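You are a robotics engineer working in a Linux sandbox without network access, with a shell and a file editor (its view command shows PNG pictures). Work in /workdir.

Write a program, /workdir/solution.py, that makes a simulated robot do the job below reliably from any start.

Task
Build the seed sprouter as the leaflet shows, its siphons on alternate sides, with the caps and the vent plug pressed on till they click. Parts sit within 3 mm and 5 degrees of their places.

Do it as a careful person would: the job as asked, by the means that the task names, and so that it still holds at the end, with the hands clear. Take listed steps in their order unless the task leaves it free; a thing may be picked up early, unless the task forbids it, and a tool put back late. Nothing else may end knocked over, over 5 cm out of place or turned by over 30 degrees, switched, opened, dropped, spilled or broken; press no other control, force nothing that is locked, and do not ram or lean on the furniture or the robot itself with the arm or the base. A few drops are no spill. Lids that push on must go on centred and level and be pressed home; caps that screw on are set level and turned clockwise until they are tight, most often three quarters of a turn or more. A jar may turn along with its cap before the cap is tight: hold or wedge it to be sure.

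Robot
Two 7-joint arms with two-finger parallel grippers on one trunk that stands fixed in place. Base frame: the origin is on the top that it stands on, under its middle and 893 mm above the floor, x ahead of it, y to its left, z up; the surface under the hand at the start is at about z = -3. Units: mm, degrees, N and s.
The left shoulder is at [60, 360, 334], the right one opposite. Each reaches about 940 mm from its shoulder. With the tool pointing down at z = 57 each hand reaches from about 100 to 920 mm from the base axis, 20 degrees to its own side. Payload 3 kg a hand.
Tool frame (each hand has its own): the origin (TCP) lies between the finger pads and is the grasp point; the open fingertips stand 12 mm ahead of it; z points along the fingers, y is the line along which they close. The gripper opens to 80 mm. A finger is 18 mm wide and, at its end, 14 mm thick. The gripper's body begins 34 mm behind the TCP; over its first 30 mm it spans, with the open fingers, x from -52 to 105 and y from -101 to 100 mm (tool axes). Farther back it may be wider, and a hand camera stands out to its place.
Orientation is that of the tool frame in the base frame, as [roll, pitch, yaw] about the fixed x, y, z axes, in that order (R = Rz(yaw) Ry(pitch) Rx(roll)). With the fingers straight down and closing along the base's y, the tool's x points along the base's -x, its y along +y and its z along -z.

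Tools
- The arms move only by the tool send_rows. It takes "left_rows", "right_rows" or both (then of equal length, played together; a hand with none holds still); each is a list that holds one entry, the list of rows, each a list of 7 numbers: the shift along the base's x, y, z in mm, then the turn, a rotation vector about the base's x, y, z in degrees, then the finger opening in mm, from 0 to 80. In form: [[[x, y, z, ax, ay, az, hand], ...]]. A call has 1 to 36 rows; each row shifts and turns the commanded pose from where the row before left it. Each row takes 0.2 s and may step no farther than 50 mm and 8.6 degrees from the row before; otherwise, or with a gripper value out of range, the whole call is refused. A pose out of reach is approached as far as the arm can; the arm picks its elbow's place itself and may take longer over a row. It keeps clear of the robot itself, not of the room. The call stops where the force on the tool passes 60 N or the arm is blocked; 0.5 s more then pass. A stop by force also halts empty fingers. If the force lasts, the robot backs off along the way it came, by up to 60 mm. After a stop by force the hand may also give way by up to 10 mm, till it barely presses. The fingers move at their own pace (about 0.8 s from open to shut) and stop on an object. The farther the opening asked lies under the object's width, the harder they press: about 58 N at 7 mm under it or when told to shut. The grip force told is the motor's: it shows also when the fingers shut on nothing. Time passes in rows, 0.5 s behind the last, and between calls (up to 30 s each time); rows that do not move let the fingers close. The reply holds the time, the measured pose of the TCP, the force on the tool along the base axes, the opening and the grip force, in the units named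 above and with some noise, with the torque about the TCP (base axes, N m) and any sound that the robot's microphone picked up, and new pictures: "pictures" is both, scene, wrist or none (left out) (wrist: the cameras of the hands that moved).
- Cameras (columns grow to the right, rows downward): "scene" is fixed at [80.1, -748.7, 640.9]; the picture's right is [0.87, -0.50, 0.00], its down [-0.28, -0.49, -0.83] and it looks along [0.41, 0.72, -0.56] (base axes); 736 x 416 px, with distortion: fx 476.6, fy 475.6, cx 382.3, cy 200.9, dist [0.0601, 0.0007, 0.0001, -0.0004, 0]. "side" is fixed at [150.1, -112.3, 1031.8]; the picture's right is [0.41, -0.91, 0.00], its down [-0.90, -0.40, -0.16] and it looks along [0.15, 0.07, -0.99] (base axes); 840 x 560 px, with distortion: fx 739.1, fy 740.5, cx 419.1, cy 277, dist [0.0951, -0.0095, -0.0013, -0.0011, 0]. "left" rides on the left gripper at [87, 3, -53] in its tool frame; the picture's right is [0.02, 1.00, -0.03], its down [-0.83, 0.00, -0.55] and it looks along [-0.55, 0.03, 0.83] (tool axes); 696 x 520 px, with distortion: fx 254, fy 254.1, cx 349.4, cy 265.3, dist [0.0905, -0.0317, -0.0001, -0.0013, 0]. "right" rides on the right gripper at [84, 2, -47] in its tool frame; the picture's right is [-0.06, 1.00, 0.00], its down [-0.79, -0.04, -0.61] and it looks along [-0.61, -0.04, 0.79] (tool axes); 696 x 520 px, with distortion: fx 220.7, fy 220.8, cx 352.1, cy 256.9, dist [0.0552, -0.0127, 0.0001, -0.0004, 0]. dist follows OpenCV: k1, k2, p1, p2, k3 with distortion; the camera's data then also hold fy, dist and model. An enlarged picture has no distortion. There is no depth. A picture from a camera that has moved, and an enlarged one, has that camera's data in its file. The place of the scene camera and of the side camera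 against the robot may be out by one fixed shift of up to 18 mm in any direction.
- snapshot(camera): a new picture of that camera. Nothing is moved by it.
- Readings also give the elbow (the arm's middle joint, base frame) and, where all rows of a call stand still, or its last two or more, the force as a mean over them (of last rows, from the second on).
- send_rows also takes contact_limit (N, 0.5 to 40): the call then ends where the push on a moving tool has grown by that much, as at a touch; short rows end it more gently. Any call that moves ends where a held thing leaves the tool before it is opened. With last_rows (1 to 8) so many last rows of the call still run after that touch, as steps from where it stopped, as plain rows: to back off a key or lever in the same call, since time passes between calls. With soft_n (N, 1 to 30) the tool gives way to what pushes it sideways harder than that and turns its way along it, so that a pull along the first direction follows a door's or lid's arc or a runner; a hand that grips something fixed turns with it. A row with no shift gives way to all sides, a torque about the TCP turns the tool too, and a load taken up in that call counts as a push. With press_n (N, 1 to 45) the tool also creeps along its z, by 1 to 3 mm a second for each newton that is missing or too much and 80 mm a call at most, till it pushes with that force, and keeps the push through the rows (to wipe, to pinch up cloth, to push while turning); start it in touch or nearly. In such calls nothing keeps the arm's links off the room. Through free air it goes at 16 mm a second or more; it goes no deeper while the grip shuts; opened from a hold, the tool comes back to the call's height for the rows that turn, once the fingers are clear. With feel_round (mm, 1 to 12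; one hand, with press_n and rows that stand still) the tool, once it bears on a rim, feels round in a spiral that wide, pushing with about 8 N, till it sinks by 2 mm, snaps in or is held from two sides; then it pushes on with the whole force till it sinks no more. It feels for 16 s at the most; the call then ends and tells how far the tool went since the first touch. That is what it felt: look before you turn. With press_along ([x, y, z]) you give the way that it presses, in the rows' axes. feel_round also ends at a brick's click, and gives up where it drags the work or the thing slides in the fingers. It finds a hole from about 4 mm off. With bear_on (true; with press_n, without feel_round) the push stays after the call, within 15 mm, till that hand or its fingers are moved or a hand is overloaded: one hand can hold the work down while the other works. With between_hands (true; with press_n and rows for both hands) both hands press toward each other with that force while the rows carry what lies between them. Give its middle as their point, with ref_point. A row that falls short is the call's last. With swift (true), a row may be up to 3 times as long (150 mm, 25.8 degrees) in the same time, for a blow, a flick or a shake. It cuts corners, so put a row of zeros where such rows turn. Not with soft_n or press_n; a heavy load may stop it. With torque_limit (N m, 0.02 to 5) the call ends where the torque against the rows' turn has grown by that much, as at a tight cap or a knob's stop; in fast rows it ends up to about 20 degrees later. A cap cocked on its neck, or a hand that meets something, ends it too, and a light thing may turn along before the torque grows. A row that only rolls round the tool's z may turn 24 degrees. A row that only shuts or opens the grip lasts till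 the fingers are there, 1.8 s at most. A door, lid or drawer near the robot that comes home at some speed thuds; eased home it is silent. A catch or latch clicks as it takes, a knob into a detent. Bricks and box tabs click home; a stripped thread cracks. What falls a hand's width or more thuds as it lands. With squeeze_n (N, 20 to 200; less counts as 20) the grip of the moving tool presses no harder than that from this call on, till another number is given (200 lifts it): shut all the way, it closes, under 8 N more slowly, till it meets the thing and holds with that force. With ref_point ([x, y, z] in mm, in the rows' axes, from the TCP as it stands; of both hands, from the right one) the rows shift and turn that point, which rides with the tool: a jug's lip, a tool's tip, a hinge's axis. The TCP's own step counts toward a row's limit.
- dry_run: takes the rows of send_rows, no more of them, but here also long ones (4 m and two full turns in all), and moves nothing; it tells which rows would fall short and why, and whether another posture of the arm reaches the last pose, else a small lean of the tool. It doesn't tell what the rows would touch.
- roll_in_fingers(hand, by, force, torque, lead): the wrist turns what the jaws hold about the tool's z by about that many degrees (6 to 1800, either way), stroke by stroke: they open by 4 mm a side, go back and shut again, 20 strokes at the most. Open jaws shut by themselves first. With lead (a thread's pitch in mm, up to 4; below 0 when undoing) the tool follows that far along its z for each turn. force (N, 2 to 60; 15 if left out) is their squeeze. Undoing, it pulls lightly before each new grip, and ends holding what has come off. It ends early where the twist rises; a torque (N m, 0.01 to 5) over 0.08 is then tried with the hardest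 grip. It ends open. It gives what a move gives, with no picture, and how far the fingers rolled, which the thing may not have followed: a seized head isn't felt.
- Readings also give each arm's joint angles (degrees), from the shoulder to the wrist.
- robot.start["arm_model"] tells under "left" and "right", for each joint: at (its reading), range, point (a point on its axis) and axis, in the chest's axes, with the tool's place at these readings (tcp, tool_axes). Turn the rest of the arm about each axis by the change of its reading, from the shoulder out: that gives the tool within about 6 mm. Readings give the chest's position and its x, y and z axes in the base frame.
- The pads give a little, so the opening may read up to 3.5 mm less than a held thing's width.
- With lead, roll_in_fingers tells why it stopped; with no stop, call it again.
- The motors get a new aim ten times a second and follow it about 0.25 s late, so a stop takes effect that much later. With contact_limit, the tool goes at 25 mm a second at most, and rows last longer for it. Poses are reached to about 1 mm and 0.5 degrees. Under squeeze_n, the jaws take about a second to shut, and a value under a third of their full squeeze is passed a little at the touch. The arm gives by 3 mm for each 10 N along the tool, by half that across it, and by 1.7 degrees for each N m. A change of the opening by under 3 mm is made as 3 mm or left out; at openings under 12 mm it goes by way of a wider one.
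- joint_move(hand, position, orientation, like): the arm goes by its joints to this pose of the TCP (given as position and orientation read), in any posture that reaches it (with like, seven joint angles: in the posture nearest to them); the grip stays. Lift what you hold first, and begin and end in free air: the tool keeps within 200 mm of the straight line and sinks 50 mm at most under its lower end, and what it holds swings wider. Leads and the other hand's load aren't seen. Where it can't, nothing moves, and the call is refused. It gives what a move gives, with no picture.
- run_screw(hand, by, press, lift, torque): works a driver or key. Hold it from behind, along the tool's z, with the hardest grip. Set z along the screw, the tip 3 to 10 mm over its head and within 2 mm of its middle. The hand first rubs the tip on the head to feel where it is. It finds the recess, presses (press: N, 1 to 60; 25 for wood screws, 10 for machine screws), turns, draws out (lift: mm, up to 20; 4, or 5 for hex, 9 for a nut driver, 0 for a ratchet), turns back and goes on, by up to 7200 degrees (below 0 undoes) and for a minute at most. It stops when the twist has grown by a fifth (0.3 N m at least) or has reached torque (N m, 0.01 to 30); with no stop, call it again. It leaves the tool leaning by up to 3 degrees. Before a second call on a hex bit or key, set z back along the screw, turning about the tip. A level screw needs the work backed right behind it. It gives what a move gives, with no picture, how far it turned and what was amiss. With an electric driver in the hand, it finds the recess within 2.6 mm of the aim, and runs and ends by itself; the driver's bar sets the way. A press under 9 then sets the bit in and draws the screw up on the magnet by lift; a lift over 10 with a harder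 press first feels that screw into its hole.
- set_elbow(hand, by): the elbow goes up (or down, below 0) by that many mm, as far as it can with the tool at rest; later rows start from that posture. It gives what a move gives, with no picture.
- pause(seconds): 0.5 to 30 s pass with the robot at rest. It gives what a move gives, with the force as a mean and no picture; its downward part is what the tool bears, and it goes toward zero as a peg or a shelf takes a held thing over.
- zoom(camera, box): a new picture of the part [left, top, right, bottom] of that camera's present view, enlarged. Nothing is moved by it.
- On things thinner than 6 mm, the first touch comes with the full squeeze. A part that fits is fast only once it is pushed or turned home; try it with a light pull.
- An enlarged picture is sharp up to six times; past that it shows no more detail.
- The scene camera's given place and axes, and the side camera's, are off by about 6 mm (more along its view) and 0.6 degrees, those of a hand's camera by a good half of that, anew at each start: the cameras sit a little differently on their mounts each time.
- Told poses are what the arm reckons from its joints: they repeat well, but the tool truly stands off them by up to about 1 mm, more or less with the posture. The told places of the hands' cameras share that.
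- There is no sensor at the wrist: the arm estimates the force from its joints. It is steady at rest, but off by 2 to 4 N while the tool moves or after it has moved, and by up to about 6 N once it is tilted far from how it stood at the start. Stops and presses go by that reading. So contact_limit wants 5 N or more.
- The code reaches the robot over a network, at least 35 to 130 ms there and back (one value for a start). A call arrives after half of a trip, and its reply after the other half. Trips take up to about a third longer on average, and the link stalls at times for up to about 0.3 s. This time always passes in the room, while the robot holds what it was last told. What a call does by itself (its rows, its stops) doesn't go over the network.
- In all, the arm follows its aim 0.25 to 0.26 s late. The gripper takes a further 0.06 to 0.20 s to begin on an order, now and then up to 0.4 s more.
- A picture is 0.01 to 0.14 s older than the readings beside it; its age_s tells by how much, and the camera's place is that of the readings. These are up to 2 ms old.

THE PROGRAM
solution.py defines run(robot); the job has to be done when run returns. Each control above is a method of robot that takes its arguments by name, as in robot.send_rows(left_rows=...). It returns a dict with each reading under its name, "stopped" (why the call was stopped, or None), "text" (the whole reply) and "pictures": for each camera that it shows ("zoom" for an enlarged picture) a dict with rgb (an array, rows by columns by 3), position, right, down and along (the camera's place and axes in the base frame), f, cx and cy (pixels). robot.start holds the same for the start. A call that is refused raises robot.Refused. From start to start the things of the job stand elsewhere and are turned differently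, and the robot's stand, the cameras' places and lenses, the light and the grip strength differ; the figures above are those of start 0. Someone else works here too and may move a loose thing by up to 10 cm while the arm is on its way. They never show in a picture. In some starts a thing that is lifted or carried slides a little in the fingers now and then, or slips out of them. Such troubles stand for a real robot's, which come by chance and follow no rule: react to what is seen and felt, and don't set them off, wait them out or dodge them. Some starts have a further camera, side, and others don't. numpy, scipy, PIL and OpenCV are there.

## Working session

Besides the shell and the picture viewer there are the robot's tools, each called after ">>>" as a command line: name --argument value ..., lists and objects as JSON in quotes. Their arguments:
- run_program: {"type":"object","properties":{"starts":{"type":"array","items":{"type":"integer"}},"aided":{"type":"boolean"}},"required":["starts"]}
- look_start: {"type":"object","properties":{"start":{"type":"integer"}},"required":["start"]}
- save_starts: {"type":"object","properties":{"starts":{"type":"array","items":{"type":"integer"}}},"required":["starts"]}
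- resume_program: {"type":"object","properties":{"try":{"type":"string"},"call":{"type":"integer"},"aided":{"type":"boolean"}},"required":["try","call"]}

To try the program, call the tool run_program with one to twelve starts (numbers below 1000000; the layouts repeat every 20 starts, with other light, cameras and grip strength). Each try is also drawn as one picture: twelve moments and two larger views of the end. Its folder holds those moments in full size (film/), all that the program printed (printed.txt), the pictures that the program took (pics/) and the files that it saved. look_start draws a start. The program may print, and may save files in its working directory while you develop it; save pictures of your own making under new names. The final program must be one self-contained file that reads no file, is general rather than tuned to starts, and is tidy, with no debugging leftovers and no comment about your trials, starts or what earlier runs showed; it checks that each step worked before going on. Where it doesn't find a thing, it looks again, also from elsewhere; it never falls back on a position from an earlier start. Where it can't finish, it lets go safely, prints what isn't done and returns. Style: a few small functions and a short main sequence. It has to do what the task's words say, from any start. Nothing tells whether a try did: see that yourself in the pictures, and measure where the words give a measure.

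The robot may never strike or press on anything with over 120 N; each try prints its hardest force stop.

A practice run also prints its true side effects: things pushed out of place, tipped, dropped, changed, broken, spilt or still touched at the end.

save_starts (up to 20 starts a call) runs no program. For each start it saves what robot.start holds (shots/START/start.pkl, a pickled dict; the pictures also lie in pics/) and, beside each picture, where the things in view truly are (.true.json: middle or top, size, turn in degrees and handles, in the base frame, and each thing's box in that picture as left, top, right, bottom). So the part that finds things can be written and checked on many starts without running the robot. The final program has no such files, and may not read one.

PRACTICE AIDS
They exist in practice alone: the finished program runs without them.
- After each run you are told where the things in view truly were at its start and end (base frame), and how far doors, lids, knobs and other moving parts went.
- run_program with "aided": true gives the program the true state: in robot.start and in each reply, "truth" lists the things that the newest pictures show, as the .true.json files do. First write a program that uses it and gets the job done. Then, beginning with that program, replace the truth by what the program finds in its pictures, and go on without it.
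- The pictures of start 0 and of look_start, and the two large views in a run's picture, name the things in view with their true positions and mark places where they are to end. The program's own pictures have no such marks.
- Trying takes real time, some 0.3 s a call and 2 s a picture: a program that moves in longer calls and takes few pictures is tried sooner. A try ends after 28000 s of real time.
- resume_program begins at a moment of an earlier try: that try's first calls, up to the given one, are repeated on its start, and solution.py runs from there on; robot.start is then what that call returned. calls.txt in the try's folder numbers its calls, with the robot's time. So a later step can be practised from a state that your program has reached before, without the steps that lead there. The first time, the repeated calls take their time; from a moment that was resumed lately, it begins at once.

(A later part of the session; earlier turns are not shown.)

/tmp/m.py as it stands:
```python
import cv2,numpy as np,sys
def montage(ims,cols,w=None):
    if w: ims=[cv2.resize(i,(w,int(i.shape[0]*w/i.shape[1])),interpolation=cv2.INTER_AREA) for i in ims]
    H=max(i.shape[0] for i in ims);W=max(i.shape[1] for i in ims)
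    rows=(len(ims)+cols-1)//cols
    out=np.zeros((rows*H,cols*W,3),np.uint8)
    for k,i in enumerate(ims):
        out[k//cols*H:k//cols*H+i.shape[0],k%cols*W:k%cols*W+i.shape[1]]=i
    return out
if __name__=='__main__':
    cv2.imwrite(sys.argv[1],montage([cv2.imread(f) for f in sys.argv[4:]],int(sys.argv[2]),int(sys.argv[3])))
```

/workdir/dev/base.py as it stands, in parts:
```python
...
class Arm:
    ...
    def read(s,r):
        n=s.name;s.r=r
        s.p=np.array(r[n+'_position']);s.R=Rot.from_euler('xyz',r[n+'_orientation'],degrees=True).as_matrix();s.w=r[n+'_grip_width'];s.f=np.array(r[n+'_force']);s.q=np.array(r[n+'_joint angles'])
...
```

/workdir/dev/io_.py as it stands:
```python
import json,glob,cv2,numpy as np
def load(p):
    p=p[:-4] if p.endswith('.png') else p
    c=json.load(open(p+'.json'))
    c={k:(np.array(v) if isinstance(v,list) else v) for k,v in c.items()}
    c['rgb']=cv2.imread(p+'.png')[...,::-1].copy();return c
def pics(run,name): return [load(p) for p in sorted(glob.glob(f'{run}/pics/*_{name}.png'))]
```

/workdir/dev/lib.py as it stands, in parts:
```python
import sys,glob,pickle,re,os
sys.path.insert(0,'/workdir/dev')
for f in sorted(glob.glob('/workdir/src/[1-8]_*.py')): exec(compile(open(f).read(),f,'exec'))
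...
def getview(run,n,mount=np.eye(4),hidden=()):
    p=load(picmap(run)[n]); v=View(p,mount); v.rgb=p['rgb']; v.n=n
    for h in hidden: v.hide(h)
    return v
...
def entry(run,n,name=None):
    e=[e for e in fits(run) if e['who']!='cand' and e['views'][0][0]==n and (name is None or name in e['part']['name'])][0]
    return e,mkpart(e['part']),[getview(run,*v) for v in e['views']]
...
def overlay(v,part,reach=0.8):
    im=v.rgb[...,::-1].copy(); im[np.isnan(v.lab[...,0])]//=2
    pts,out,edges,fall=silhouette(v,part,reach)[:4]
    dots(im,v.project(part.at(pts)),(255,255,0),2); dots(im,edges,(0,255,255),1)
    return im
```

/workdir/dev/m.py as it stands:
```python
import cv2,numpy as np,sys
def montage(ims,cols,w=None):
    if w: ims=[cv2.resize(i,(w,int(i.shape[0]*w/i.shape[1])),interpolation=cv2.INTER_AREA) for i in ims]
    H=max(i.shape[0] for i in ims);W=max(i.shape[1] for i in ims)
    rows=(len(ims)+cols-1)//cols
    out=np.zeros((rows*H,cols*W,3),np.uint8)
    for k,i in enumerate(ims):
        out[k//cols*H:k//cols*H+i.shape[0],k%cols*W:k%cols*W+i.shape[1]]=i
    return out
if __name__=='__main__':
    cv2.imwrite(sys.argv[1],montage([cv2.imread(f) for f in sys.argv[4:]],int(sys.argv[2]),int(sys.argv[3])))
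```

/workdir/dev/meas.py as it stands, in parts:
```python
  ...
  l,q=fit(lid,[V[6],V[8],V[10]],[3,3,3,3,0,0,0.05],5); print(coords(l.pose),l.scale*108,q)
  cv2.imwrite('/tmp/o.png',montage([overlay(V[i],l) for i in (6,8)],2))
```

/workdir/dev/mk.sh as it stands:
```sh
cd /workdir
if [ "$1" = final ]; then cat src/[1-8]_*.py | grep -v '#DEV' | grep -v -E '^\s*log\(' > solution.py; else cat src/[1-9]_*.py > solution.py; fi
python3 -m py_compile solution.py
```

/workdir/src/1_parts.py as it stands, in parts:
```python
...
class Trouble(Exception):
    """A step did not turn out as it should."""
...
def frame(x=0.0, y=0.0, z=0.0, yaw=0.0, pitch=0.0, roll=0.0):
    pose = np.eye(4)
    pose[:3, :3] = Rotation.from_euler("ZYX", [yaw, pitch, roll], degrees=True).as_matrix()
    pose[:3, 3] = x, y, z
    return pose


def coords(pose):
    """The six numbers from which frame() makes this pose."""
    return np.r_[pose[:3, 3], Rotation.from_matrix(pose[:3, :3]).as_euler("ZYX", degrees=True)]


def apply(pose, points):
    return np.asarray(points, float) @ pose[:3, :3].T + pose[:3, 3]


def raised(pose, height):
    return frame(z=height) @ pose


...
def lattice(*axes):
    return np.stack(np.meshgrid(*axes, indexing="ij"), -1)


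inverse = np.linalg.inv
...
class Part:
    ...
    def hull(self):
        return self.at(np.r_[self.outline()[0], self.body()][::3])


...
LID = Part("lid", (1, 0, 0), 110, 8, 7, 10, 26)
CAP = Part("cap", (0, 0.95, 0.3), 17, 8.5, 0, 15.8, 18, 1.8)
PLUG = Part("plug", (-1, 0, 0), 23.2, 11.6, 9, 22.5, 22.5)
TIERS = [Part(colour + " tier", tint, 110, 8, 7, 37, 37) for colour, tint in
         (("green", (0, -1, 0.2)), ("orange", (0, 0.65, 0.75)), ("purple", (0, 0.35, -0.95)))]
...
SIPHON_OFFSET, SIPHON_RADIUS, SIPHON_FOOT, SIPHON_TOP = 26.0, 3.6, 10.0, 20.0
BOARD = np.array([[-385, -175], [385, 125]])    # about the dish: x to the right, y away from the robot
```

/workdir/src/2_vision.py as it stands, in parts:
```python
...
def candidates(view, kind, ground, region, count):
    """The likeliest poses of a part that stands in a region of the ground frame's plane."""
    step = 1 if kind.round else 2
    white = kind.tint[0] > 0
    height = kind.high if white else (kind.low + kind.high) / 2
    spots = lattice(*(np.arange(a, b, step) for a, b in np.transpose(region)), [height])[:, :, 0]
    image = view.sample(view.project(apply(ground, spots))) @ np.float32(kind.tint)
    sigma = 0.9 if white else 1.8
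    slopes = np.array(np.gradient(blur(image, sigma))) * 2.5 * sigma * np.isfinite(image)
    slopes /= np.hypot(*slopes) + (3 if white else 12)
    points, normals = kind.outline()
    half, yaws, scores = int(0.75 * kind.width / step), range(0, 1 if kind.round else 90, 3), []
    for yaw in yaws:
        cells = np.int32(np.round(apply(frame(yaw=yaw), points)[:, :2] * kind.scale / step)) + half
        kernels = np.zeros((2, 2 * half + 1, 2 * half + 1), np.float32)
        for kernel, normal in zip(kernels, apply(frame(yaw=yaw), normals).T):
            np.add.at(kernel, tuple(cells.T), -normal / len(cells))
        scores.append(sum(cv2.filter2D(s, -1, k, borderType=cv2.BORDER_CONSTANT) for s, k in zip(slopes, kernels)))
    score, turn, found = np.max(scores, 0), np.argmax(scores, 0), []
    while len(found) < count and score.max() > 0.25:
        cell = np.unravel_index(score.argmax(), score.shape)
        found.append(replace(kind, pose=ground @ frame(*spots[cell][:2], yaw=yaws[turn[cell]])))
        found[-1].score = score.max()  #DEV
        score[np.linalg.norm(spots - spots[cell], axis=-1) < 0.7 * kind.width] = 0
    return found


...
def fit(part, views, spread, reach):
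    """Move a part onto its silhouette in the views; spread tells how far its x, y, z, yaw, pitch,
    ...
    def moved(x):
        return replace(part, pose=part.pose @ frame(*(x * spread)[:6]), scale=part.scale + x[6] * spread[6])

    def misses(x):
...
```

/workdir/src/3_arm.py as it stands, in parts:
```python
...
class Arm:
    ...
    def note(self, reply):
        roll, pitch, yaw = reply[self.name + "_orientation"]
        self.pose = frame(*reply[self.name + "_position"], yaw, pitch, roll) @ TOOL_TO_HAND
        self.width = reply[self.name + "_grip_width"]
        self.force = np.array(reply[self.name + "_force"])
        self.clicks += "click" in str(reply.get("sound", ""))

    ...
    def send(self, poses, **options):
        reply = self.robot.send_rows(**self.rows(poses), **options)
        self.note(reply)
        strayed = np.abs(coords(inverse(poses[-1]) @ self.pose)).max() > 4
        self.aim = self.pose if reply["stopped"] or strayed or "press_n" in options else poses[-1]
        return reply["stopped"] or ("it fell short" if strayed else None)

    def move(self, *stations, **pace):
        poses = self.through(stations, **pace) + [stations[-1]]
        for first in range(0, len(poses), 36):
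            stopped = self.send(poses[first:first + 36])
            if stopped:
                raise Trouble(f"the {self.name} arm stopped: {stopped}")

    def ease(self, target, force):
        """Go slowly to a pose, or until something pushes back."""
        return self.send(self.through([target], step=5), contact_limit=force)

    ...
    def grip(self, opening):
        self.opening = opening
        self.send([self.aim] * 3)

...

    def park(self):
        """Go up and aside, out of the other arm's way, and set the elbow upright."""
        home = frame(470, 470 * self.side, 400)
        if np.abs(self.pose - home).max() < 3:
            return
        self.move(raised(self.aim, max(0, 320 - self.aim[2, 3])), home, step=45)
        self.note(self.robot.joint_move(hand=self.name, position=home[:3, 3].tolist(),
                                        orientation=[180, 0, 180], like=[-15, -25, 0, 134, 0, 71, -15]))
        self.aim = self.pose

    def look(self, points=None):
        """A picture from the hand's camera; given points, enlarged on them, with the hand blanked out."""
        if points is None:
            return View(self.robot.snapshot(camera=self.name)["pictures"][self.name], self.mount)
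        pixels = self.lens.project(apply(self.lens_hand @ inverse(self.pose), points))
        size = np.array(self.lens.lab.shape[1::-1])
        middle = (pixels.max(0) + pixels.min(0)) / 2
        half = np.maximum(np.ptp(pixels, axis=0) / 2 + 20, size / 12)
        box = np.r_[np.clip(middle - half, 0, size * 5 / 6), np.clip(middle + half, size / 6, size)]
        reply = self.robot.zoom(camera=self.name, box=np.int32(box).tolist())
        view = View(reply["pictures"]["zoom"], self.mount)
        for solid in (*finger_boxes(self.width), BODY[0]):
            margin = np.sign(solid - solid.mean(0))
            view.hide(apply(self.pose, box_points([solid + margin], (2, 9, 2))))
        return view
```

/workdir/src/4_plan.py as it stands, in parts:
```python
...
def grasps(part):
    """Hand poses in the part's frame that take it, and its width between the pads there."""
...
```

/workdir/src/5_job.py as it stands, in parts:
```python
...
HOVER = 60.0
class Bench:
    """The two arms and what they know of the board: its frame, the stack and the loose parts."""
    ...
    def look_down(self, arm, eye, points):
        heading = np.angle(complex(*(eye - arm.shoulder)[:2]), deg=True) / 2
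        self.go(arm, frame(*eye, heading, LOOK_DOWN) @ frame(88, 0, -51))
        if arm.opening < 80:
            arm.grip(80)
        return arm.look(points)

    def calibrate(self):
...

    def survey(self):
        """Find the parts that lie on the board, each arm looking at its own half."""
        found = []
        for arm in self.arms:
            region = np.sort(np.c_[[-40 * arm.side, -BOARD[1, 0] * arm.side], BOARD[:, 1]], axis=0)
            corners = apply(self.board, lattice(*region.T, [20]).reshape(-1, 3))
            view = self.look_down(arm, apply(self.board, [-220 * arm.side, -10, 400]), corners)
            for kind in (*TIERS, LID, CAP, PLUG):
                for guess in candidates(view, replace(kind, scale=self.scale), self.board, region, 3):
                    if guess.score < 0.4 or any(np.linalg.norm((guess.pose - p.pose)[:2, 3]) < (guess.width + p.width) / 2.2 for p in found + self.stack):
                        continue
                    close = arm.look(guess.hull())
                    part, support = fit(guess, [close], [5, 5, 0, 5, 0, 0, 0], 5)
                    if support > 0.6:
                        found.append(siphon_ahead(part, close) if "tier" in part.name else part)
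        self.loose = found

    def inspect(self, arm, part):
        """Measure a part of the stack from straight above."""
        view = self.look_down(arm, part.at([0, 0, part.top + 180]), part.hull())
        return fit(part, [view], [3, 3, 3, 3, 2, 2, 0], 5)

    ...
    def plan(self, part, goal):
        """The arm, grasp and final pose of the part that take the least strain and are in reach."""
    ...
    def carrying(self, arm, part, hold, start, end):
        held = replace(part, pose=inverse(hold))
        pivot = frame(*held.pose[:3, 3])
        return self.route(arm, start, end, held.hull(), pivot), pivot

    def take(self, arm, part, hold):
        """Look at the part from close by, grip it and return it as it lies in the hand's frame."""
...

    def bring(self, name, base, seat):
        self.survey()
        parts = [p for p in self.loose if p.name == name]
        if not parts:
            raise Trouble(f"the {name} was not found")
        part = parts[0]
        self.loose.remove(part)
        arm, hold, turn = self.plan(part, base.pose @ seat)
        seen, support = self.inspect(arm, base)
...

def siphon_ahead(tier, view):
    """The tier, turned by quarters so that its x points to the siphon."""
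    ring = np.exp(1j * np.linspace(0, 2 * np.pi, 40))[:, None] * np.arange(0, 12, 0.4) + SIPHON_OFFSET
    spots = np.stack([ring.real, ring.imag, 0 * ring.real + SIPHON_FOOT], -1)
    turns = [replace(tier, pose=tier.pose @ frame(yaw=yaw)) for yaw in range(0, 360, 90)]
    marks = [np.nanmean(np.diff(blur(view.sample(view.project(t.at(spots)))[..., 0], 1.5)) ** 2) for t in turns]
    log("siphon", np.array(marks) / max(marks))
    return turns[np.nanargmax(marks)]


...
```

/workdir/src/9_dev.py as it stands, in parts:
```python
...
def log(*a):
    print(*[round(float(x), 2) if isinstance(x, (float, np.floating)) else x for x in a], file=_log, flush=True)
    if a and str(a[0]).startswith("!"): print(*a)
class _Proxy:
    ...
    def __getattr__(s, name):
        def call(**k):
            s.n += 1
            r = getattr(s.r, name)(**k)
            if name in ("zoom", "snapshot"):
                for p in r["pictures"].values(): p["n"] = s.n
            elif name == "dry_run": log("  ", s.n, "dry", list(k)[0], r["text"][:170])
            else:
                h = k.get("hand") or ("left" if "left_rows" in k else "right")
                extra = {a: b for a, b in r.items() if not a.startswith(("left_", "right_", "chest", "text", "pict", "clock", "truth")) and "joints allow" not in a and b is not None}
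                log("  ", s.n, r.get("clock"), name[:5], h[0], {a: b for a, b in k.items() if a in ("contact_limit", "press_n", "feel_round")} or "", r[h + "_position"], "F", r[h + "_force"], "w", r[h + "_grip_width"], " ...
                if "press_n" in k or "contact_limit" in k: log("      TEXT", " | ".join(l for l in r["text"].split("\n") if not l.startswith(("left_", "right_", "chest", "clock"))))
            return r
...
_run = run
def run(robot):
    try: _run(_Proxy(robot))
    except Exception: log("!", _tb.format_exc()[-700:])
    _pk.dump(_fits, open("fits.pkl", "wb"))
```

```bash
cd /workdir && sed -i 's/17, 8.5, 0, 15.8, 18, 1.8)/17, 8.5, 0, 16, 18, bevel=2)/' src/1_parts.py && python3 - <<'EOF'
s=open('src/3_arm.py').read()
s=s.replace('''self.clicks += "click" in str(reply.get("sound", ""))''','''self.clicks += any(word in str(reply.get("heard")) for word in ("snap", "click"))''')
a=s.index('    def park(self):'); b=s.index('    def look(self')
s=s[:a]+s[b:]
open('src/3_arm.py','w').write(s)
s=open('src/2_vision.py').read()
s=s.replace('score.max() > 0.25','score.max() > 0.35')
open('src/2_vision.py','w').write(s)
s=open('src/5_job.py').read()
a=s.index('    def survey(self):'); b=s.index('    def inspect(self')
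s=s[:a]+'''    def survey(self, kinds):
        """Find the parts that lie on the board, each arm looking at its own half."""
        self.loose, missing = [], list(kinds)
        for arm in self.arms:
            region = np.sort(np.c_[[-40 * arm.side, -BOARD[1, 0] * arm.side], BOARD[:, 1]], axis=0)
            corners = apply(self.board, lattice(*region.T, [20]).reshape(-1, 3))
            view = self.look_down(arm, apply(self.board, [-220 * arm.side, -10, 400]), corners)
            for kind in (*TIERS, CAP, LID, PLUG):
                for guess in candidates(view, replace(kind, scale=self.scale), self.board, region, 4):
                    if kind not in missing or any(overlap(guess, p) for p in self.loose + self.stack):
                        continue
                    close = arm.look(guess.hull())
                    part, support = fit(guess, [close], [5, 5, 0, 5, 0, 0, 0], 5)
                    if support > 0.68:
                        self.loose.append(siphon_ahead(part, close) if kind in TIERS else part)
                        missing.remove(kind)

'''+s[b:]
a=s.index('    def bring(self'); b=s.index('def siphon_ahead')
s=s[:a]+'''    def bring(self, part, base, seat):
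        arm, hold, turn = self.plan(part, base.pose @ seat)
        log("PLAN", part.name, arm.name, coords(hold))
        seen, support = self.inspect(arm, base)
        base.pose = frame(*coords(seen.pose)[:4])
        goal = base.pose @ seat @ turn
        self.park(arm)
        held = self.take(arm, part, hold)
        hold = inverse(held.pose)
        arm.move(raised(arm.aim, 20), step=8)
        stations, pivot = self.carrying(arm, part, hold, arm.aim, raised(goal @ hold, HOVER))
        arm.move(*stations, step=20, turn=6, pivot=pivot)
        part = replace(held, pose=arm.pose @ held.pose)
        seen, support = fit(part, [arm.look(part.hull())], [2, 2, 2, 0 if part.round else 2, 3, 3, 0], 4)
        log("SLID", part.name, support, coords(inverse(arm.pose) @ seen.pose @ hold), arm.width)
        if not part.round:
            hold = inverse(seen.pose) @ arm.pose
        arm.move(raised(goal @ hold, 40), raised(goal @ hold, 14), step=10)
        lag = (arm.aim - arm.pose)[:2, 3]
        target = frame(*lag) @ goal @ hold
        clicks = arm.clicks
        arm.ease(raised(target, -2), 10 if part.round else 20)
        log("GAP", part.name, coords(inverse(goal) @ arm.pose @ inverse(hold)), arm.clicks - clicks, arm.force)
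        if part.round:
            for _ in range(12):
                if arm.clicks > clicks or arm.force[2] > 48:
                    break
                arm.aim = raised(arm.aim, -2)
                arm.note(arm.robot.send_rows(**{arm.name + "_rows": [[[0, 0, -2, 0, 0, 0, 0]]]}))
            log("PRESSED", coords(inverse(goal) @ arm.pose @ inverse(hold)), arm.clicks - clicks, arm.force)
            arm.send([arm.pose])
        arm.grip(grasps(part)[1] + 10)
        arm.move(raised(arm.aim, HOVER), step=15)
        seen, support = self.inspect(arm, replace(part, pose=goal))
        log("RESULT", part.name, arm.name, coords(inverse(goal) @ seen.pose), support)
        return seen

    def add(self, kinds, base, seat):
        name = kinds[0].name
        for attempt in range(4):
            try:
                if attempt or not self.loose:
                    self.survey(kinds)
                parts = [p for p in self.loose if p.name == name]
                if not parts:
                    raise Trouble(f"the {name} was not found")
                self.loose.remove(parts[0])
                self.stack.append(self.bring(parts[0], base, seat))
                return self.stack[-1]
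            except Trouble as trouble:
                log("!", str(trouble)[:110])
                for arm in self.arms:
                    if arm.opening == 0:
                        arm.grip(min(80, arm.width + 10))
                if "not found" in str(trouble) or "no arm" in str(trouble):
                    break
        raise Trouble(f"the {name} could not be fitted")


def overlap(a, b):
    return np.linalg.norm((a.pose - b.pose)[:2, 3]) < (a.width + b.width) / 2.2


'''+s[b:]
a=s.index('def run(robot)')
s=s[:a]+'''def run(robot):
    bench = Bench(robot)
    bench.calibrate()
    base = bench.stack[0]
    kinds = [TIERS[0], CAP, TIERS[1], CAP, TIERS[2], CAP, LID, PLUG]
    try:
        while kinds:
            kind = kinds[0]
            if kind is CAP:
                seat = frame(SIPHON_OFFSET * bench.scale, 0, SIPHON_FOOT * bench.scale)
            else:
                seat = frame(0, 0, (base.top - kind.low) * bench.scale, 180 * (base.name != "dish"))
            part = bench.add(kinds, base, seat)
            base = base if kind is CAP else part
            kinds.pop(0)
    except Trouble as trouble:
        log("!", trouble)
    for arm in bench.arms:
        bench.park(arm)
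'''
open('src/5_job.py','w').write(s)
s=open('src/9_dev.py').read()
s=s.replace('''and b is not None}''','''and b is not None and not a.startswith("stopped in")}
                if "stopped" in extra: extra["stopped"] = extra["stopped"][11:100]''')
a=s.index('                if "press_n" in k'); b=s.index('            return r\n')
s=s[:a]+s[b:]
open('src/9_dev.py','w').write(s)
EOF
sh dev/mk.sh
```

```text
(no output)
```

>>> run_program --starts '[13,0,1,2,4,6]'

```text
start 13: the program ran to its end; ended at 563 s after 326 calls; force stops 0; side effects: none; picture: runs/012_start13/film.png
truly, at the start (base frame, mm): sprouting tier middle [333.0, 255.0, 19.0], turned 103.0 degrees; sprouting tier middle [413.0, -338.0, 19.0], turned 62.0 degrees; sprouting tier middle [352.0, 113.0, 19.0], turned 110.0 degrees; sprouter lid middle [375.0, -199.0, 14.0], turned 97.0 degrees; siphon cap middle [210.0, 150.0, 9.0], turned -58.0 degrees; siphon cap middle [229.0, 76.0, 9.0], turned 119.0 degrees; siphon cap middle [251.0, -220.0, 9.0], turned 121.0 degrees; vent plug middle [257.0, -369.0, 12.0], turned -170.0 degrees; sprouter leaflet middle [551.0, 54.0, 119.0], turned -83.0 degrees; misting bottle trigger middle [203.0, 500.0, 177.0], turned to -0.0 degrees (shut 0.0, open 20.0); drip dish middle [341.0, -45.0, 25.0], turned -83.0 degrees; sprouter kit board middle [312.0, -49.0, 2.0], turned -83.0 degrees
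truly, at the end (base frame, mm): sprouting tier middle [342.0, -45.0, 61.0], turned -83.0 degrees; sprouting tier middle [342.0, -44.0, 90.0], turned 97.0 degrees; sprouting tier middle [341.0, -43.0, 120.0], turned -83.0 degrees; sprouter lid middle [341.0, -44.0, 144.0], turned 97.0 degrees; siphon cap middle [345.0, -70.0, 62.0], turned 21.0 degrees; siphon cap middle [339.0, -19.0, 91.0], turned 40.0 degrees; siphon cap middle [344.0, -69.0, 120.0], turned 177.0 degrees; vent plug middle [341.0, -44.0, 160.0], turned -92.0 degrees; misting bottle trigger middle [203.0, 500.0, 177.0], turned to -0.0 degrees (shut 0.0, open 20.0); misting bottle middle [173.0, 501.0, 107.0], turned 177.0 degrees
truly, parts that move: misting bottle trigger turns from 0 (shut) to 20 (open) degrees: -0 at the start, -0 to -0 on the way, -0 at the end
! the fingers met something on their way to the purple tier
! the fingers met something on their way to the purple tier

start 0: the program ran to its end; ended at 91 s after 58 calls; force stops 0; side effects: none; picture: runs/012_start0/film.png
truly, at the start (base frame, mm): sprouting tier middle [425.0, -354.0, 24.0], turned 74.0 degrees; sprouting tier middle [393.0, -183.0, 24.0], turned -159.0 degrees; sprouting tier middle [316.0, 273.0, 24.0], turned 95.0 degrees; sprouter lid middle [346.0, 120.0, 19.0], turned -173.0 degrees; siphon cap middle [231.0, 124.0, 14.0], turned 105.0 degrees; siphon cap middle [226.0, 91.0, 14.0], turned 44.0 degrees; siphon cap middle [284.0, -218.0, 14.0], turned -168.0 degrees; vent plug middle [323.0, -354.0, 17.0], turned 9.0 degrees; sprouter leaflet middle [565.0, -15.0, 124.0], turned -81.0 degrees
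truly, at the end (base frame, mm): sprouting tier middle [425.0, -354.0, 24.0], turned 74.0 degrees; sprouting tier middle [393.0, -183.0, 24.0], turned -159.0 degrees; sprouting tier middle [316.0, 273.0, 24.0], turned 95.0 degrees; sprouter lid middle [346.0, 120.0, 19.0], turned -173.0 degrees; siphon cap middle [231.0, 124.0, 14.0], turned 105.0 degrees; siphon cap middle [226.0, 91.0, 14.0], turned 44.0 degrees; siphon cap middle [284.0, -218.0, 14.0], turned -168.0 degrees; vent plug middle [323.0, -354.0, 17.0], turned 9.0 degrees; misting bottle trigger middle [188.0, 492.0, 182.0], turned to -0.0 degrees (shut 0.0, open 20.0); misting bottle middle [158.0, 492.0, 112.0], turned 179.0 degrees
truly, parts that move: misting bottle trigger turns from 0 (shut) to 20 (open) degrees: -0 at the start, -0 to -0 on the way, -0 at the end
! the green tier was not found
! the green tier could not be fitted

start 1: the program ran to its end; ended at 390 s after 240 calls; force stops 0; side effects: none; picture: runs/012_start1/film.png
truly, at the start (base frame, mm): sprouting tier middle [411.0, 169.0, 17.0], turned -82.0 degrees; sprouting tier middle [431.0, 329.0, 17.0], turned 73.0 degrees; sprouting tier middle [368.0, -132.0, 17.0], turned 86.0 degrees; sprouter lid middle [345.0, -268.0, 12.0], turned 178.0 degrees; siphon cap middle [304.0, 231.0, 7.0], turned 39.0 degrees; siphon cap middle [293.0, 187.0, 7.0], turned 126.0 degrees; siphon cap middle [227.0, -118.0, 7.0], turned 8.0 degrees; vent plug middle [211.0, -251.0, 11.0], turned -99.0 degrees; sprouter leaflet middle [594.0, 19.0, 119.0], turned -98.0 degrees; misting bottle middle [355.0, 602.0, 105.0], turned 161.0 degrees; drip dish middle [363.0, 30.0, 23.0], turned -99.0 degrees; sprouter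 kit board middle [334.0, 35.0, 0.0], turned -99.0 degrees
truly, at the end (base frame, mm): sprouting tier middle [363.0, 30.0, 59.0], turned -99.0 degrees; sprouting tier middle [363.0, 30.0, 89.0], turned 81.0 degrees; sprouting tier middle [368.0, -132.0, 17.0], turned 86.0 degrees; sprouter lid middle [345.0, -268.0, 12.0], turned 178.0 degrees; siphon cap middle [358.0, 4.0, 60.0], turned 35.0 degrees; siphon cap middle [367.0, 55.0, 90.0], turned 100.0 degrees; siphon cap middle [227.0, -118.0, 7.0], turned 8.0 degrees; vent plug middle [211.0, -251.0, 11.0], turned -99.0 degrees; misting bottle middle [355.0, 602.0, 105.0], turned 161.0 degrees
truly, parts that move: misting bottle trigger turns from 0 (shut) to 20 (open) degrees: -0 at the start, -0 to -0 on the way, -0 at the end
! the purple tier is no longer where it was
! the purple tier is no longer where it was
! the purple tier is no longer where it was
! the purple tier is no longer where it was
! the purple tier could not be fitted

start 2: the program ran to its end; ended at 183 s after 118 calls; force stops 0; side effects: none; picture: runs/012_start2/film.png
truly, at the start (base frame, mm): sprouting tier middle [346.0, -332.0, 17.0], turned 179.0 degrees; sprouting tier middle [394.0, 84.0, 17.0], turned -76.0 degrees; sprouting tier middle [422.0, 224.0, 17.0], turned 17.0 degrees; sprouter lid middle [355.0, -194.0, 12.0], turned 8.0 degrees; siphon cap middle [273.0, 172.0, 8.0], turned -169.0 degrees; siphon cap middle [262.0, 114.0, 8.0], turned 81.0 degrees; siphon cap middle [210.0, -214.0, 8.0], turned -146.0 degrees; vent plug middle [214.0, -345.0, 12.0], turned 102.0 degrees; sprouter leaflet middle [598.0, -100.0, 119.0], turned -97.0 degrees; drip dish middle [352.0, -55.0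, 24.0], turned -96.0 degrees
truly, at the end (base frame, mm): sprouting tier middle [352.0, -53.0, 60.0], turned -97.0 degrees; sprouting tier middle [394.0, 84.0, 17.0], turned -76.0 degrees; sprouting tier middle [422.0, 224.0, 17.0], turned 17.0 degrees; sprouter lid middle [355.0, -194.0, 12.0], turned 8.0 degrees; siphon cap middle [349.0, -79.0, 61.0], turned -89.0 degrees; siphon cap middle [262.0, 114.0, 8.0], turned 81.0 degrees; siphon cap middle [210.0, -214.0, 8.0], turned -146.0 degrees; vent plug middle [214.0, -345.0, 12.0], turned 102.0 degrees; misting bottle middle [315.0, 517.0, 105.0], turned 164.0 degrees
truly, parts that move: misting bottle trigger turns from 0 (shut) to 20 (open) degrees: -0 at the start, -0 to -0 on the way, -0 at the end
! no arm can bring the orange tier to its place
! the orange tier could not be fitted

start 4: the program ran to its end; ended at 579 s after 346 calls; force stops 0; side effects: none; picture: runs/012_start4/film.png
truly, at the start (base frame, mm): sprouting tier middle [404.0, 180.0, 23.0], turned 90.0 degrees; sprouting tier middle [360.0, -135.0, 23.0], turned -80.0 degrees; sprouting tier middle [431.0, 321.0, 23.0], turned -90.0 degrees; sprouter lid middle [325.0, -285.0, 18.0], turned -102.0 degrees; siphon cap middle [286.0, 225.0, 13.0], turned -23.0 degrees; siphon cap middle [287.0, 168.0, 13.0], turned -132.0 degrees; siphon cap middle [243.0, -119.0, 13.0], turned -86.0 degrees; vent plug middle [207.0, -254.0, 17.0], turned -99.0 degrees; misting bottle trigger middle [371.0, 591.0, 181.0], turned to -0.0 degrees (shut 0.0, open 20.0); sprouter leaflet middle [579.0, 13.0, 127.0], turned -99.0 degrees; misting bottle middle [342.0, 601.0, 111.0], turned 161.0 degrees; drip dish middle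 [356.0, 29.0, 29.0], turned -99.0 degrees; sprouter kit board middle [327.0, 33.0, 6.0], turned -99.0 degrees
truly, at the end (base frame, mm): sprouting tier middle [357.0, 30.0, 65.0], turned -99.0 degrees; sprouting tier middle [356.0, 30.0, 95.0], turned 81.0 degrees; sprouting tier middle [356.0, 30.0, 125.0], turned -99.0 degrees; sprouter lid middle [357.0, 30.0, 149.0], turned -99.0 degrees; siphon cap middle [353.0, 4.0, 66.0], turned -23.0 degrees; siphon cap middle [360.0, 55.0, 96.0], turned -151.0 degrees; siphon cap middle [352.0, 5.0, 125.0], turned -108.0 degrees; vent plug middle [357.0, 30.0, 166.0], turned -49.0 degrees; misting bottle middle [342.0, 601.0, 111.0], turned 161.0 degrees
truly, parts that move: misting bottle trigger turns from 0 (shut) to 20 (open) degrees: -0 at the start, -0 to -0 on the way, -0 at the end
! the fingers met something on their way to the orange tier
! the fingers met something on their way to the lid

start 6: the program ran to its end; ended at 544 s after 316 calls; force stops 0; side effects: none; picture: runs/012_start6/film.png
truly, at the start (base frame, mm): sprouting tier middle [338.0, -268.0, 18.0], turned 89.0 degrees; sprouting tier middle [376.0, 186.0, 18.0], turned -16.0 degrees; sprouting tier middle [358.0, 27.0, 18.0], turned 78.0 degrees; sprouter lid middle [320.0, -415.0, 13.0], turned -141.0 degrees; siphon cap middle [237.0, 101.0, 9.0], turned 0.0 degrees; siphon cap middle [233.0, 19.0, 9.0], turned 23.0 degrees; siphon cap middle [207.0, -283.0, 9.0], turned -96.0 degrees; vent plug middle [176.0, -390.0, 11.0], turned 115.0 degrees; sprouter leaflet middle [552.0, -138.0, 123.0], turned -96.0 degrees; drip dish middle [324.0, -116.0, 24.0], turned -95.0 degrees; sprouter kit board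 middle [295.0, -114.0, 1.0], turned -95.0 degrees
truly, at the end (base frame, mm): sprouting tier middle [324.0, -118.0, 60.0], turned -95.0 degrees; sprouting tier middle [325.0, -117.0, 89.0], turned 85.0 degrees; sprouting tier middle [324.0, -117.0, 118.0], turned -95.0 degrees; sprouter lid middle [324.0, -116.0, 143.0], turned -5.0 degrees; siphon cap middle [322.0, -143.0, 60.0], turned 81.0 degrees; siphon cap middle [327.0, -92.0, 90.0], turned -59.0 degrees; siphon cap middle [322.0, -142.0, 119.0], turned -36.0 degrees; vent plug middle [324.0, -116.0, 158.0], turned -145.0 degrees; misting bottle middle [272.0, 454.0, 106.0], turned 165.0 degrees
truly, parts that move: misting bottle trigger turns from 0 (shut) to 20 (open) degrees: -0 at the start, -0 to -0 on the way, -0 at the end
! the fingers met something on their way to the cap
```

```bash
cd /workdir; for s in 13 4 6; do echo "== $s"; grep -E "^(PLAN|SLID|GAP|PRESSED|RESULT|!)" runs/012_start$s/log.txt | awk '{$1=$1};1' | sed 's/\[ /[/g' | cut -c1-120; done
```

```text
== 13
PLAN green tier right [52.44 -0. 26.26 90. 0. 0. ]
SLID green tier 0.98 [-0.02 0.29 -0.23 0.21 0.21 -0.21] 2.9
GAP green tier [-0.92 0.77 -0.16 -0.29 -0.22 -0.24] 0 [0. 0.6 7.1]
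RESULT green tier right [-1.35 0.9 -0.42 -0.36 0.03 -0.03] 1.0
PLAN cap right [0. 0. 13.5 100. 0. 0. ]
SLID cap 1.0 [0.08 -0.02 0.01 -0. 0.12 0.09] 15.5
GAP cap [0.24 -0.33 1.49 0.03 -0.13 -0.19] 1 [1.2 0.4 -1.7]
PRESSED [0.24 -0.33 1.49 0.03 -0.13 -0.19] 1 [1.2 0.4 -1.7]
RESULT cap right [0.04 -0.02 1.9 -0. -0.02 0.05] 1.0
PLAN orange tier right [0. 52.44 26.26 0. 0. 0. ]
SLID orange tier 1.0 [-0.35 0.04 -0.13 0.17 0.15 0.14] 2.9
GAP orange tier [0.17 -0.46 0.15 -0.02 -0.04 0.21] 0 [-0.6 0.1 2. ]
RESULT orange tier right [0.49 0.03 0.17 -0.15 -0.04 0.05] 1.0
PLAN cap left [0. 0. 13.5 80. 0. 0. ]
SLID cap 0.87 [-0.09 0.18 0.33 0. -0.04 0.07] 15.5
GAP cap [0.31 0.13 1.38 0.12 0.21 -0.07] 0 [-1.3 0.4 1.4]
PRESSED [-0.28 0.62 0.18 0.12 0.21 -0.07] 1 [-2.6 2.7 10.2]
RESULT cap left [0.21 0.31 0.62 0. 0.02 -0.04] 1.0
PLAN purple tier left [52.44 -0. 26.26 -90. 0. 0. ]
! the fingers met something on their way to the purple tier
PLAN purple tier left [52.44 -0. 26.26 -90. 0. 0. ]
! the fingers met something on their way to the purple tier
PLAN purple tier left [52.44 -0. 26.26 -90. 0. 0. ]
SLID purple tier 1.0 [0.32 -0.13 0.21 0.21 0.04 0.27] 2.9
GAP purple tier [0.51 0.01 0.36 -0.25 0.13 0.08] 0 [-1. -0.5 1.8]
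RESULT purple tier left [0.56 -0.14 0.1 -0.37 0.07 0.01] 1.0
PLAN cap left [0. 0. 13.5 -60. 0. 0. ]
SLID cap 1.0 [-0.02 -0.27 0.49 -0. 0.09 0.08] 15.8
GAP cap [0.73 -0.42 1.29 -0.16 -0.34 -0.16] 0 [-0.3 0.1 0.9]
PRESSED [0.52 -0.31 0.09 -0.16 -0.56 -0.14] 1 [-1.5 2.7 17.7]
RESULT cap left [-0.83 0.68 0.43 -0. -0.12 -0.27] 1.0
PLAN lid right [0. 0. 23.3 160. 0. 0. ]
SLID lid 0.96 [0.27 0.23 -0.29 0.01 -0.08 0.13] 26.6
GAP lid [-0.74 0.34 1.1 -0.14 0.32 0.15] 0 [0.2 -0.5 8.7]
RESULT lid right [-1.03 -0.2 1.29 -0.08 -0.02 -0.16] 1.0
PLAN plug left [0. 0. 22.32 -100. 0. 0. ]
SLID plug 0.55 [0.18 -0.28 -2.93 0.01 1.11 -0.15] 22.0
GAP plug [-0.32 -0.38 3.91 0.34 0.23 -0.21] 0 [0. -0.1 0.9]
PRESSED [1.26 -2.46 1.61 0.24 -0.15 -0.38] 1 [-2.4 5.8 34.5]
RESULT plug left [0.83 -1.58 1.32 -0. 0.11 0.27] 1.0
== 4
PLAN green tier left [-52.86 0. 26.56 90. 0. 0. ]
SLID green tier 0.98 [0.08 -0.12 0.01 0.17 0.78 0.6 ] 3.1
GAP green tier [0.49 0.29 -0.17 -0.61 0.15 -0.15] 0 [-2.2 2.4 8. ]
RESULT green tier left [0.43 0.32 0.02 -0.67 -0.01 0.04] 1.0
PLAN cap right [0. 0. 13.5 180. 0. 0. ]
SLID cap 1.0 [-2.05 0.19 1.36 -0. -0.74 0.06] 16.1
GAP cap [-0.12 -0.21 -0.02 -0.05 0.09 -0. ] 0 [-0.2 2.5 2.7]
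PRESSED [-1.86 0.9 -2.82 0.05 0.29 0.3 ] 1 [-5.8 -4.7 47. ]
RESULT cap right [-1.72 -0.35 0.8 -0. -0.19 0.04] 1.0
PLAN orange tier right [52.86 -0. 26.56 90. 0. 0. ]
! the fingers met something on their way to the orange tier
PLAN orange tier right [52.86 -0. 26.56 90. 0. 0. ]
SLID orange tier 1.0 [-0.35 -0.07 0.12 -0.27 0.07 -0.33] 3.1
GAP orange tier [-0.6 -0.62 -0.58 0.01 -0.04 -0.12] 0 [-0.4 1.5 4.2]
RESULT orange tier right [-0.95 -0.03 -0.13 -0.04 -0.05 -0.14] 1.0
PLAN cap left [0. 0. 13.5 20. 0. 0. ]
SLID cap 0.88 [-0.52 -0.57 0.49 -0. 0.13 0.11] 16.1
GAP cap [0.29 0.6 1.04 0.27 -0.25 0.21] 0 [-1.2 -1.8 1.4]
PRESSED [0.63 2.12 -0.76 0.27 -0.24 0.52] 1 [-6.8 4.4 44.5]
RESULT cap left [0.5 0.61 0.77 0. 0.05 -0.05] 1.0
PLAN purple tier left [-0. -52.86 26.56 -0. 0. 0. ]
SLID purple tier 1.0 [-0.55 -0.02 -0.03 -0.16 0.17 -0.38] 3.1
GAP purple tier [-0.23 0.98 -0.21 -0.17 0.26 0.04] 0 [-2.2 -1.3 8.1]
RESULT purple tier left [0.09 1.34 -0.15 -0.11 -0.01 0.06] 1.0
PLAN cap right [0. 0. 13.5 -160. 0. 0. ]
SLID cap 1.0 [0.08 -0.04 0.32 -0. 0.15 0.07] 16.1
GAP cap [0.17 -0.78 0.41 0.04 0.21 0.24] 0 [-0.7 1.2 2.1]
PRESSED [-1.35 0.74 -1.59 0.04 0.42 -0.05] 1 [-8.2 -3.3 44.9]
RESULT cap right [0.16 -2.66 -0.2 -0. 0.02 0.32] 1.0
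PLAN lid left [0. 0. 23.38 -100. 0. 0. ]
! the fingers met something on their way to the lid
PLAN lid left [0. 0. 23.38 -100. 0. 0. ]
SLID lid 1.0 [-0.02 0.01 0.07 -0.06 -0.07 0. ] 26.8
GAP lid [0.89 -0.93 0.08 0.1 -0.05 -0.26] 0 [-1.1 -0.2 10.4]
RESULT lid left [-0.75 -0.41 0.74 -0.01 -0.27 -0.09] 0.97
PLAN plug left [0. 0. 22.39 -40. 0. 0. ]
SLID plug 0.81 [-0.98 0.05 0.26 -0.02 -1.77 0.22] 22.7
GAP plug [0.93 0.9 -0.17 0.12 -0.01 0.24] 0 [-0.7 -1.8 3.3]
PRESSED [3.82 0.75 -0.87 0.02 -0.29 0.27] 0 [-7.3 6.4 51.2]
RESULT plug left [2.06 1.36 2.84 -0. 0.29 -0.22] 0.98
== 6
PLAN green tier left [-52.29 0. 26.16 -90. 0. 0. ]
SLID green tier 1.0 [0.33 0.27 -0.11 0.02 0.1 0.11] 3.0
GAP green tier [0.94 0.14 -0.23 0.11 -0.22 -0.02] 0 [0.5 2.9 11.3]
RESULT green tier left [0.66 -0.41 -0.37 0.06 -0.11 -0.05] 1.0
PLAN cap right [0. 0. 13.5 100. 0. 0. ]
! the fingers met something on their way to the cap
PLAN cap right [0. 0. 13.5 100. 0. 0. ]
SLID cap 0.67 [-0.96 0.3 0.81 0. -0.55 -0.08] 15.6
GAP cap [0.08 0.98 0.63 0.03 -0.42 -0.03] 0 [-0.7 -2.7 1.9]
PRESSED [-0.03 1.52 -0.87 -0.07 -0.49 0.18] 1 [-1.7 -1.4 40.1]
RESULT cap right [0.1 -0.91 0.11 -0. 0.01 0.11] 1.0
PLAN orange tier left [-52.29 0. 26.16 -90. 0. 0. ]
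SLID orange tier 1.0 [-0.4 -0.02 -0.11 0.16 0.06 0.26] 3.0
GAP orange tier [-0.04 -0.05 0.43 -0.3 -0.32 0.16] 0 [0.3 0.1 2. ]
RESULT orange tier left [0.5 -0.12 0.05 -0.39 0.05 -0.26] 1.0
PLAN cap right [0. 0. 13.5 -100. 0. 0. ]
SLID cap 1.0 [-1.95 -0.16 1.21 0. -0.73 -0.12] 15.6
GAP cap [-0.4 -0.65 1.04 0.05 0.25 -0.35] 0 [-0.6 -0.1 2.4]
PRESSED [-1.4 -1.57 -0.46 -0.05 0.35 -0.33] 1 [-6.1 -8.1 40.6]
RESULT cap right [-1.42 -0.3 0.92 -0. -0.15 0.06] 1.0
PLAN purple tier left [52.29 -0. 26.16 -90. 0. 0. ]
SLID purple tier 1.0 [-0.08 0.28 -0.1 0.1 0.3 0.25] 3.0
GAP purple tier [0.52 0.52 0.46 -0.06 0.11 0.32] 0 [0.2 0.8 2.4]
RESULT purple tier left [0.72 0.26 0.04 -0.09 -0.05 0.05] 1.0
PLAN cap left [0. 0. 13.5 -60. 0. 0. ]
SLID cap 1.0 [-0.81 0.06 0.23 -0. -0.23 0.12] 15.3
GAP cap [0.54 -0.5 1.7 -0.18 0.27 0.07] 0 [0.8 0.1 1.2]
PRESSED [1.87 -1.23 0.51 -0.28 -0.09 0.05] 1 [-2.7 8.3 31.7]
RESULT cap left [-0.53 -0.22 1.05 0. -0.07 0.05] 1.0
PLAN lid right [0.02 0.09 25.23 80. 15. 0. ]
SLID lid 0.97 [-0.15 -0.18 0.47 0.15 -0.29 0.57] 26.1
GAP lid [0.39 0.41 1.07 0.09 0.19 0.22] 0 [0.5 -4.5 9. ]
RESULT lid right [0.95 0.55 0.7 0. -0.07 -0.11] 0.99
PLAN plug right [0.46 2.61 25.04 80. 54. -0. ]
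SLID plug 1.0 [-0.99 0.15 -0. -0.1 -0.5 -0.07] 21.9
GAP plug [0.45 -0.14 1.28 0.09 -0.24 0.17] 0 [0.5 -2.5 0.2]
PRESSED [1.07 0.07 -0.31 -0.03 -0.25 -0.14] 1 [-2.3 -6.1 26.4]
RESULT plug right [0.4 0.24 1.76 -0. 0.04 -0.06] 1.0
```

```bash
cd /workdir && for s in 13 4 6; do grep -B1 -E "^! the fingers met" runs/012_start$s/log.txt | grep send| cut -c1-200; done; grep "fit survey" runs/012_start0/log.txt | cut -c1-110; grep "purple" runs/012_start1/log.txt | cut -c1-170|head -4; grep dry runs/012_start2/log.txt | tail -n +3 | cut -c1-200
```

```text
   170 299.2 send_ l {'contact_limit': 12} [334.4, 163.1, 31.7] F [-0.4, 1.3, 0.1] w 19.1 q [ 13  15  11 161 -42   4  87] {'stopped': 'row 7 (left hand): the force on the tool changed by as much as wa
   198 338.9 send_ l {'contact_limit': 12} [334.1, 162.7, 32.1] F [-0.2, -0.7, 1.5] w 19.4 q [ 12  15  12 161 -42   4  88] {'stopped': 'row 7 (left hand): the force on the tool changed by as much as w
   128 213.0 send_ r {'contact_limit': 12} [369.3, -186.7, 36.7] F [0.2, -0.2, 2.6] w 18.5 q [ 12  14  10 160 -25   5  38] {'stopped': 'row 7 (right hand): the force on the tool changed by as much as 
   273 456.4 send_ l {'contact_limit': 12} [326.0, -283.5, 27.7] F [0.1, -1.4, 1.3] w 43.6 q [ 45  54  26  87 -31  45 -27] {'stopped': 'row 7 (left hand): the force on the tool changed by as much as w
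   97 167.6 send_ r {'contact_limit': 12} [238.7, 101.2, 12.3] F [0.9, -2.3, 1.1] w 33.3 q [ 34  34  28 132 -44  22  96] {'stopped': 'row 7 (right hand): the force on the tool changed by as much as wa
fit survey purple tier [44] score 0.66 q 0.97 [316.86 272.82   4.63   5.39  -0.    -0.  ] d [-1.32 -2.38 -0.  
fit survey cap [45] score 0.73 q 0.83 [231.3  123.92   4.63 -78.29  -0.    -0.  ] d [-0.94  0.61 -0.    2.22 -
fit survey cap [46] score 0.72 q 0.7 [226.62  91.1    4.63 -78.25  -0.    -0.  ] d [-1.34  0.59 -0.    2.26 -0
fit survey lid [47] score 0.91 q 1.0 [346.51 120.09   4.63   7.11  -0.    -0.  ] d [ 0.61  0.2   0.    0.62 -0
fit survey plug [48] score 0.37 q 0.36 [358.74 323.5    4.63 -80.56  -0.     0.  ] d [ 3.22  0.21 -0.   -0.05 
fit survey green tier [53] score 0.51 q 0.64 [ 425.17 -355.      4.63  -15.68   -0.     -0.  ] d [-3.41  2.43 
fit survey orange tier [54] score 0.65 q 1.0 [ 392.54 -183.82    4.63  -68.47    0.      0.  ] d [ 2.11 -0.55 
fit survey cap [55] score 0.74 q 0.81 [ 283.71 -218.01    4.63  -75.66    0.     -0.  ] d [ 0.95  0.93 -0.    
fit survey plug [56] score 0.41 q 0.91 [ 323.03 -354.74    4.63  -80.64    0.      0.  ] d [ 0.29  0.16  0.   
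fit survey purple tier [57] score 0.69 q 0.95 [ 369.27 -131.55   -2.59  -93.95   -0.      0.  ] d [ 0.98 -1.02  0.   -0.8  -0.    0.  ] 108.83
PLAN purple tier right [-52.93   0.    26.6  -90.     0.     0.  ]
fit take purple tier [169] score  q 0.54 [ 368.62 -132.02   -2.59   86.33    0.     -0.  ] d [-0.51  0.61  0.    0.28 -0.   -0.  ] 108.83
! the purple tier is no longer where it was
```

```bash
cd /workdir && cat > dev/ov.py <<'EOF'
import sys; sys.path.insert(0,'/workdir/dev')
from lib import *
ims=[]
for a in sys.argv[3:]:
    if '_' in a: run='/workdir/runs/'+a; continue
    n=int(a)
    try: e,p,vs=entry(run,n); im=overlay(vs[0],replace(p,pose=e['new']))
    except IndexError: im=getview(run,n).rgb[...,::-1].copy()
    cv2.putText(im,run.split('start')[1]+':'+a,(5,30),0,1,(255,255,0),2); ims.append(im)
cv2.imwrite('/tmp/o.png',montage(ims,int(sys.argv[1]),int(sys.argv[2])))
EOF
grep "fit bring plug" runs/012_start13/log.txt | cut -c1-30;  grep "fit bring plug" runs/012_start4/log.txt | cut -c1-30; grep -A14 "^GAP plug" runs/012_start4/log.txt | cut -c1-100; python3 dev/ov.py 2 600 012_start0 53 012_start1 169
```

```text
fit bring plug [309] score  q 
fit bring plug [326] score  q 
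GAP plug [ 0.93  0.9  -0.17  0.12 -0.01  0.24] 0 [-0.7 -1.8  3.3]
   329 558.9 send_ l  [355.7, 30.1, 175.2] F [-1.6, 0.0, 9.3] w 22.7 q [ 18  -2  29 147   1  34 -41]
   330 559.7 send_ l  [355.8, 30.1, 175.2] F [-3.0, -0.6, 13.7] w 22.7 q [ 18  -2  29 147   1  34 -4
   331 560.5 send_ l  [355.8, 30.0, 175.1] F [-1.0, 0.9, 16.3] w 22.7 q [ 18  -2  29 147   1  34 -41
   332 561.2 send_ l  [355.8, 29.9, 175.1] F [-2.3, 2.3, 21.5] w 22.7 q [ 18  -2  29 147   1  34 -41
   333 562.0 send_ l  [356.0, 29.6, 174.8] F [-3.2, 3.4, 26.7] w 22.7 q [ 18  -2  29 147   1  34 -41
   334 562.8 send_ l  [356.6, 29.0, 174.8] F [-3.5, 2.8, 30.6] w 22.7 q [ 18  -2  29 147   1  34 -41
   335 563.6 send_ l  [356.8, 28.8, 174.7] F [-4.8, 4.6, 36.2] w 22.7 q [ 18  -2  29 147   1  34 -41
   336 564.3 send_ l  [356.9, 28.7, 174.7] F [-4.9, 3.3, 40.4] w 22.7 q [ 18  -2  29 147   1  34 -41
   337 565.1 send_ l  [357.0, 28.5, 174.6] F [-6.2, 4.8, 45.9] w 22.7 q [ 18  -2  29 147   1  34 -41
   338 565.9 send_ l  [357.1, 28.1, 174.6] F [-7.3, 6.4, 51.2] w 22.7 q [ 18  -2  29 147   1  34 -41
PRESSED [ 3.82  0.75 -0.87  0.02 -0.29  0.27] 0 [-7.3  6.4 51.2]
   339 566.6 send_ l  [356.3, 27.2, 175.3] F [0.3, -0.1, 0.4] w 22.7 q [ 18  -1  29 147   1  34 -40]
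   340 568.0 send_ l  [356.4, 27.2, 175.2] F [0.3, -0.3, -0.8] w 33.7 q [ 18  -1  29 147   1  34 -40
   341 569.6 send_ l  [356.2, 26.9, 235.7] F [-0.6, -1.5, 0.3] w 33.7 q [ 20 -10  28 144   6  45 -45
```

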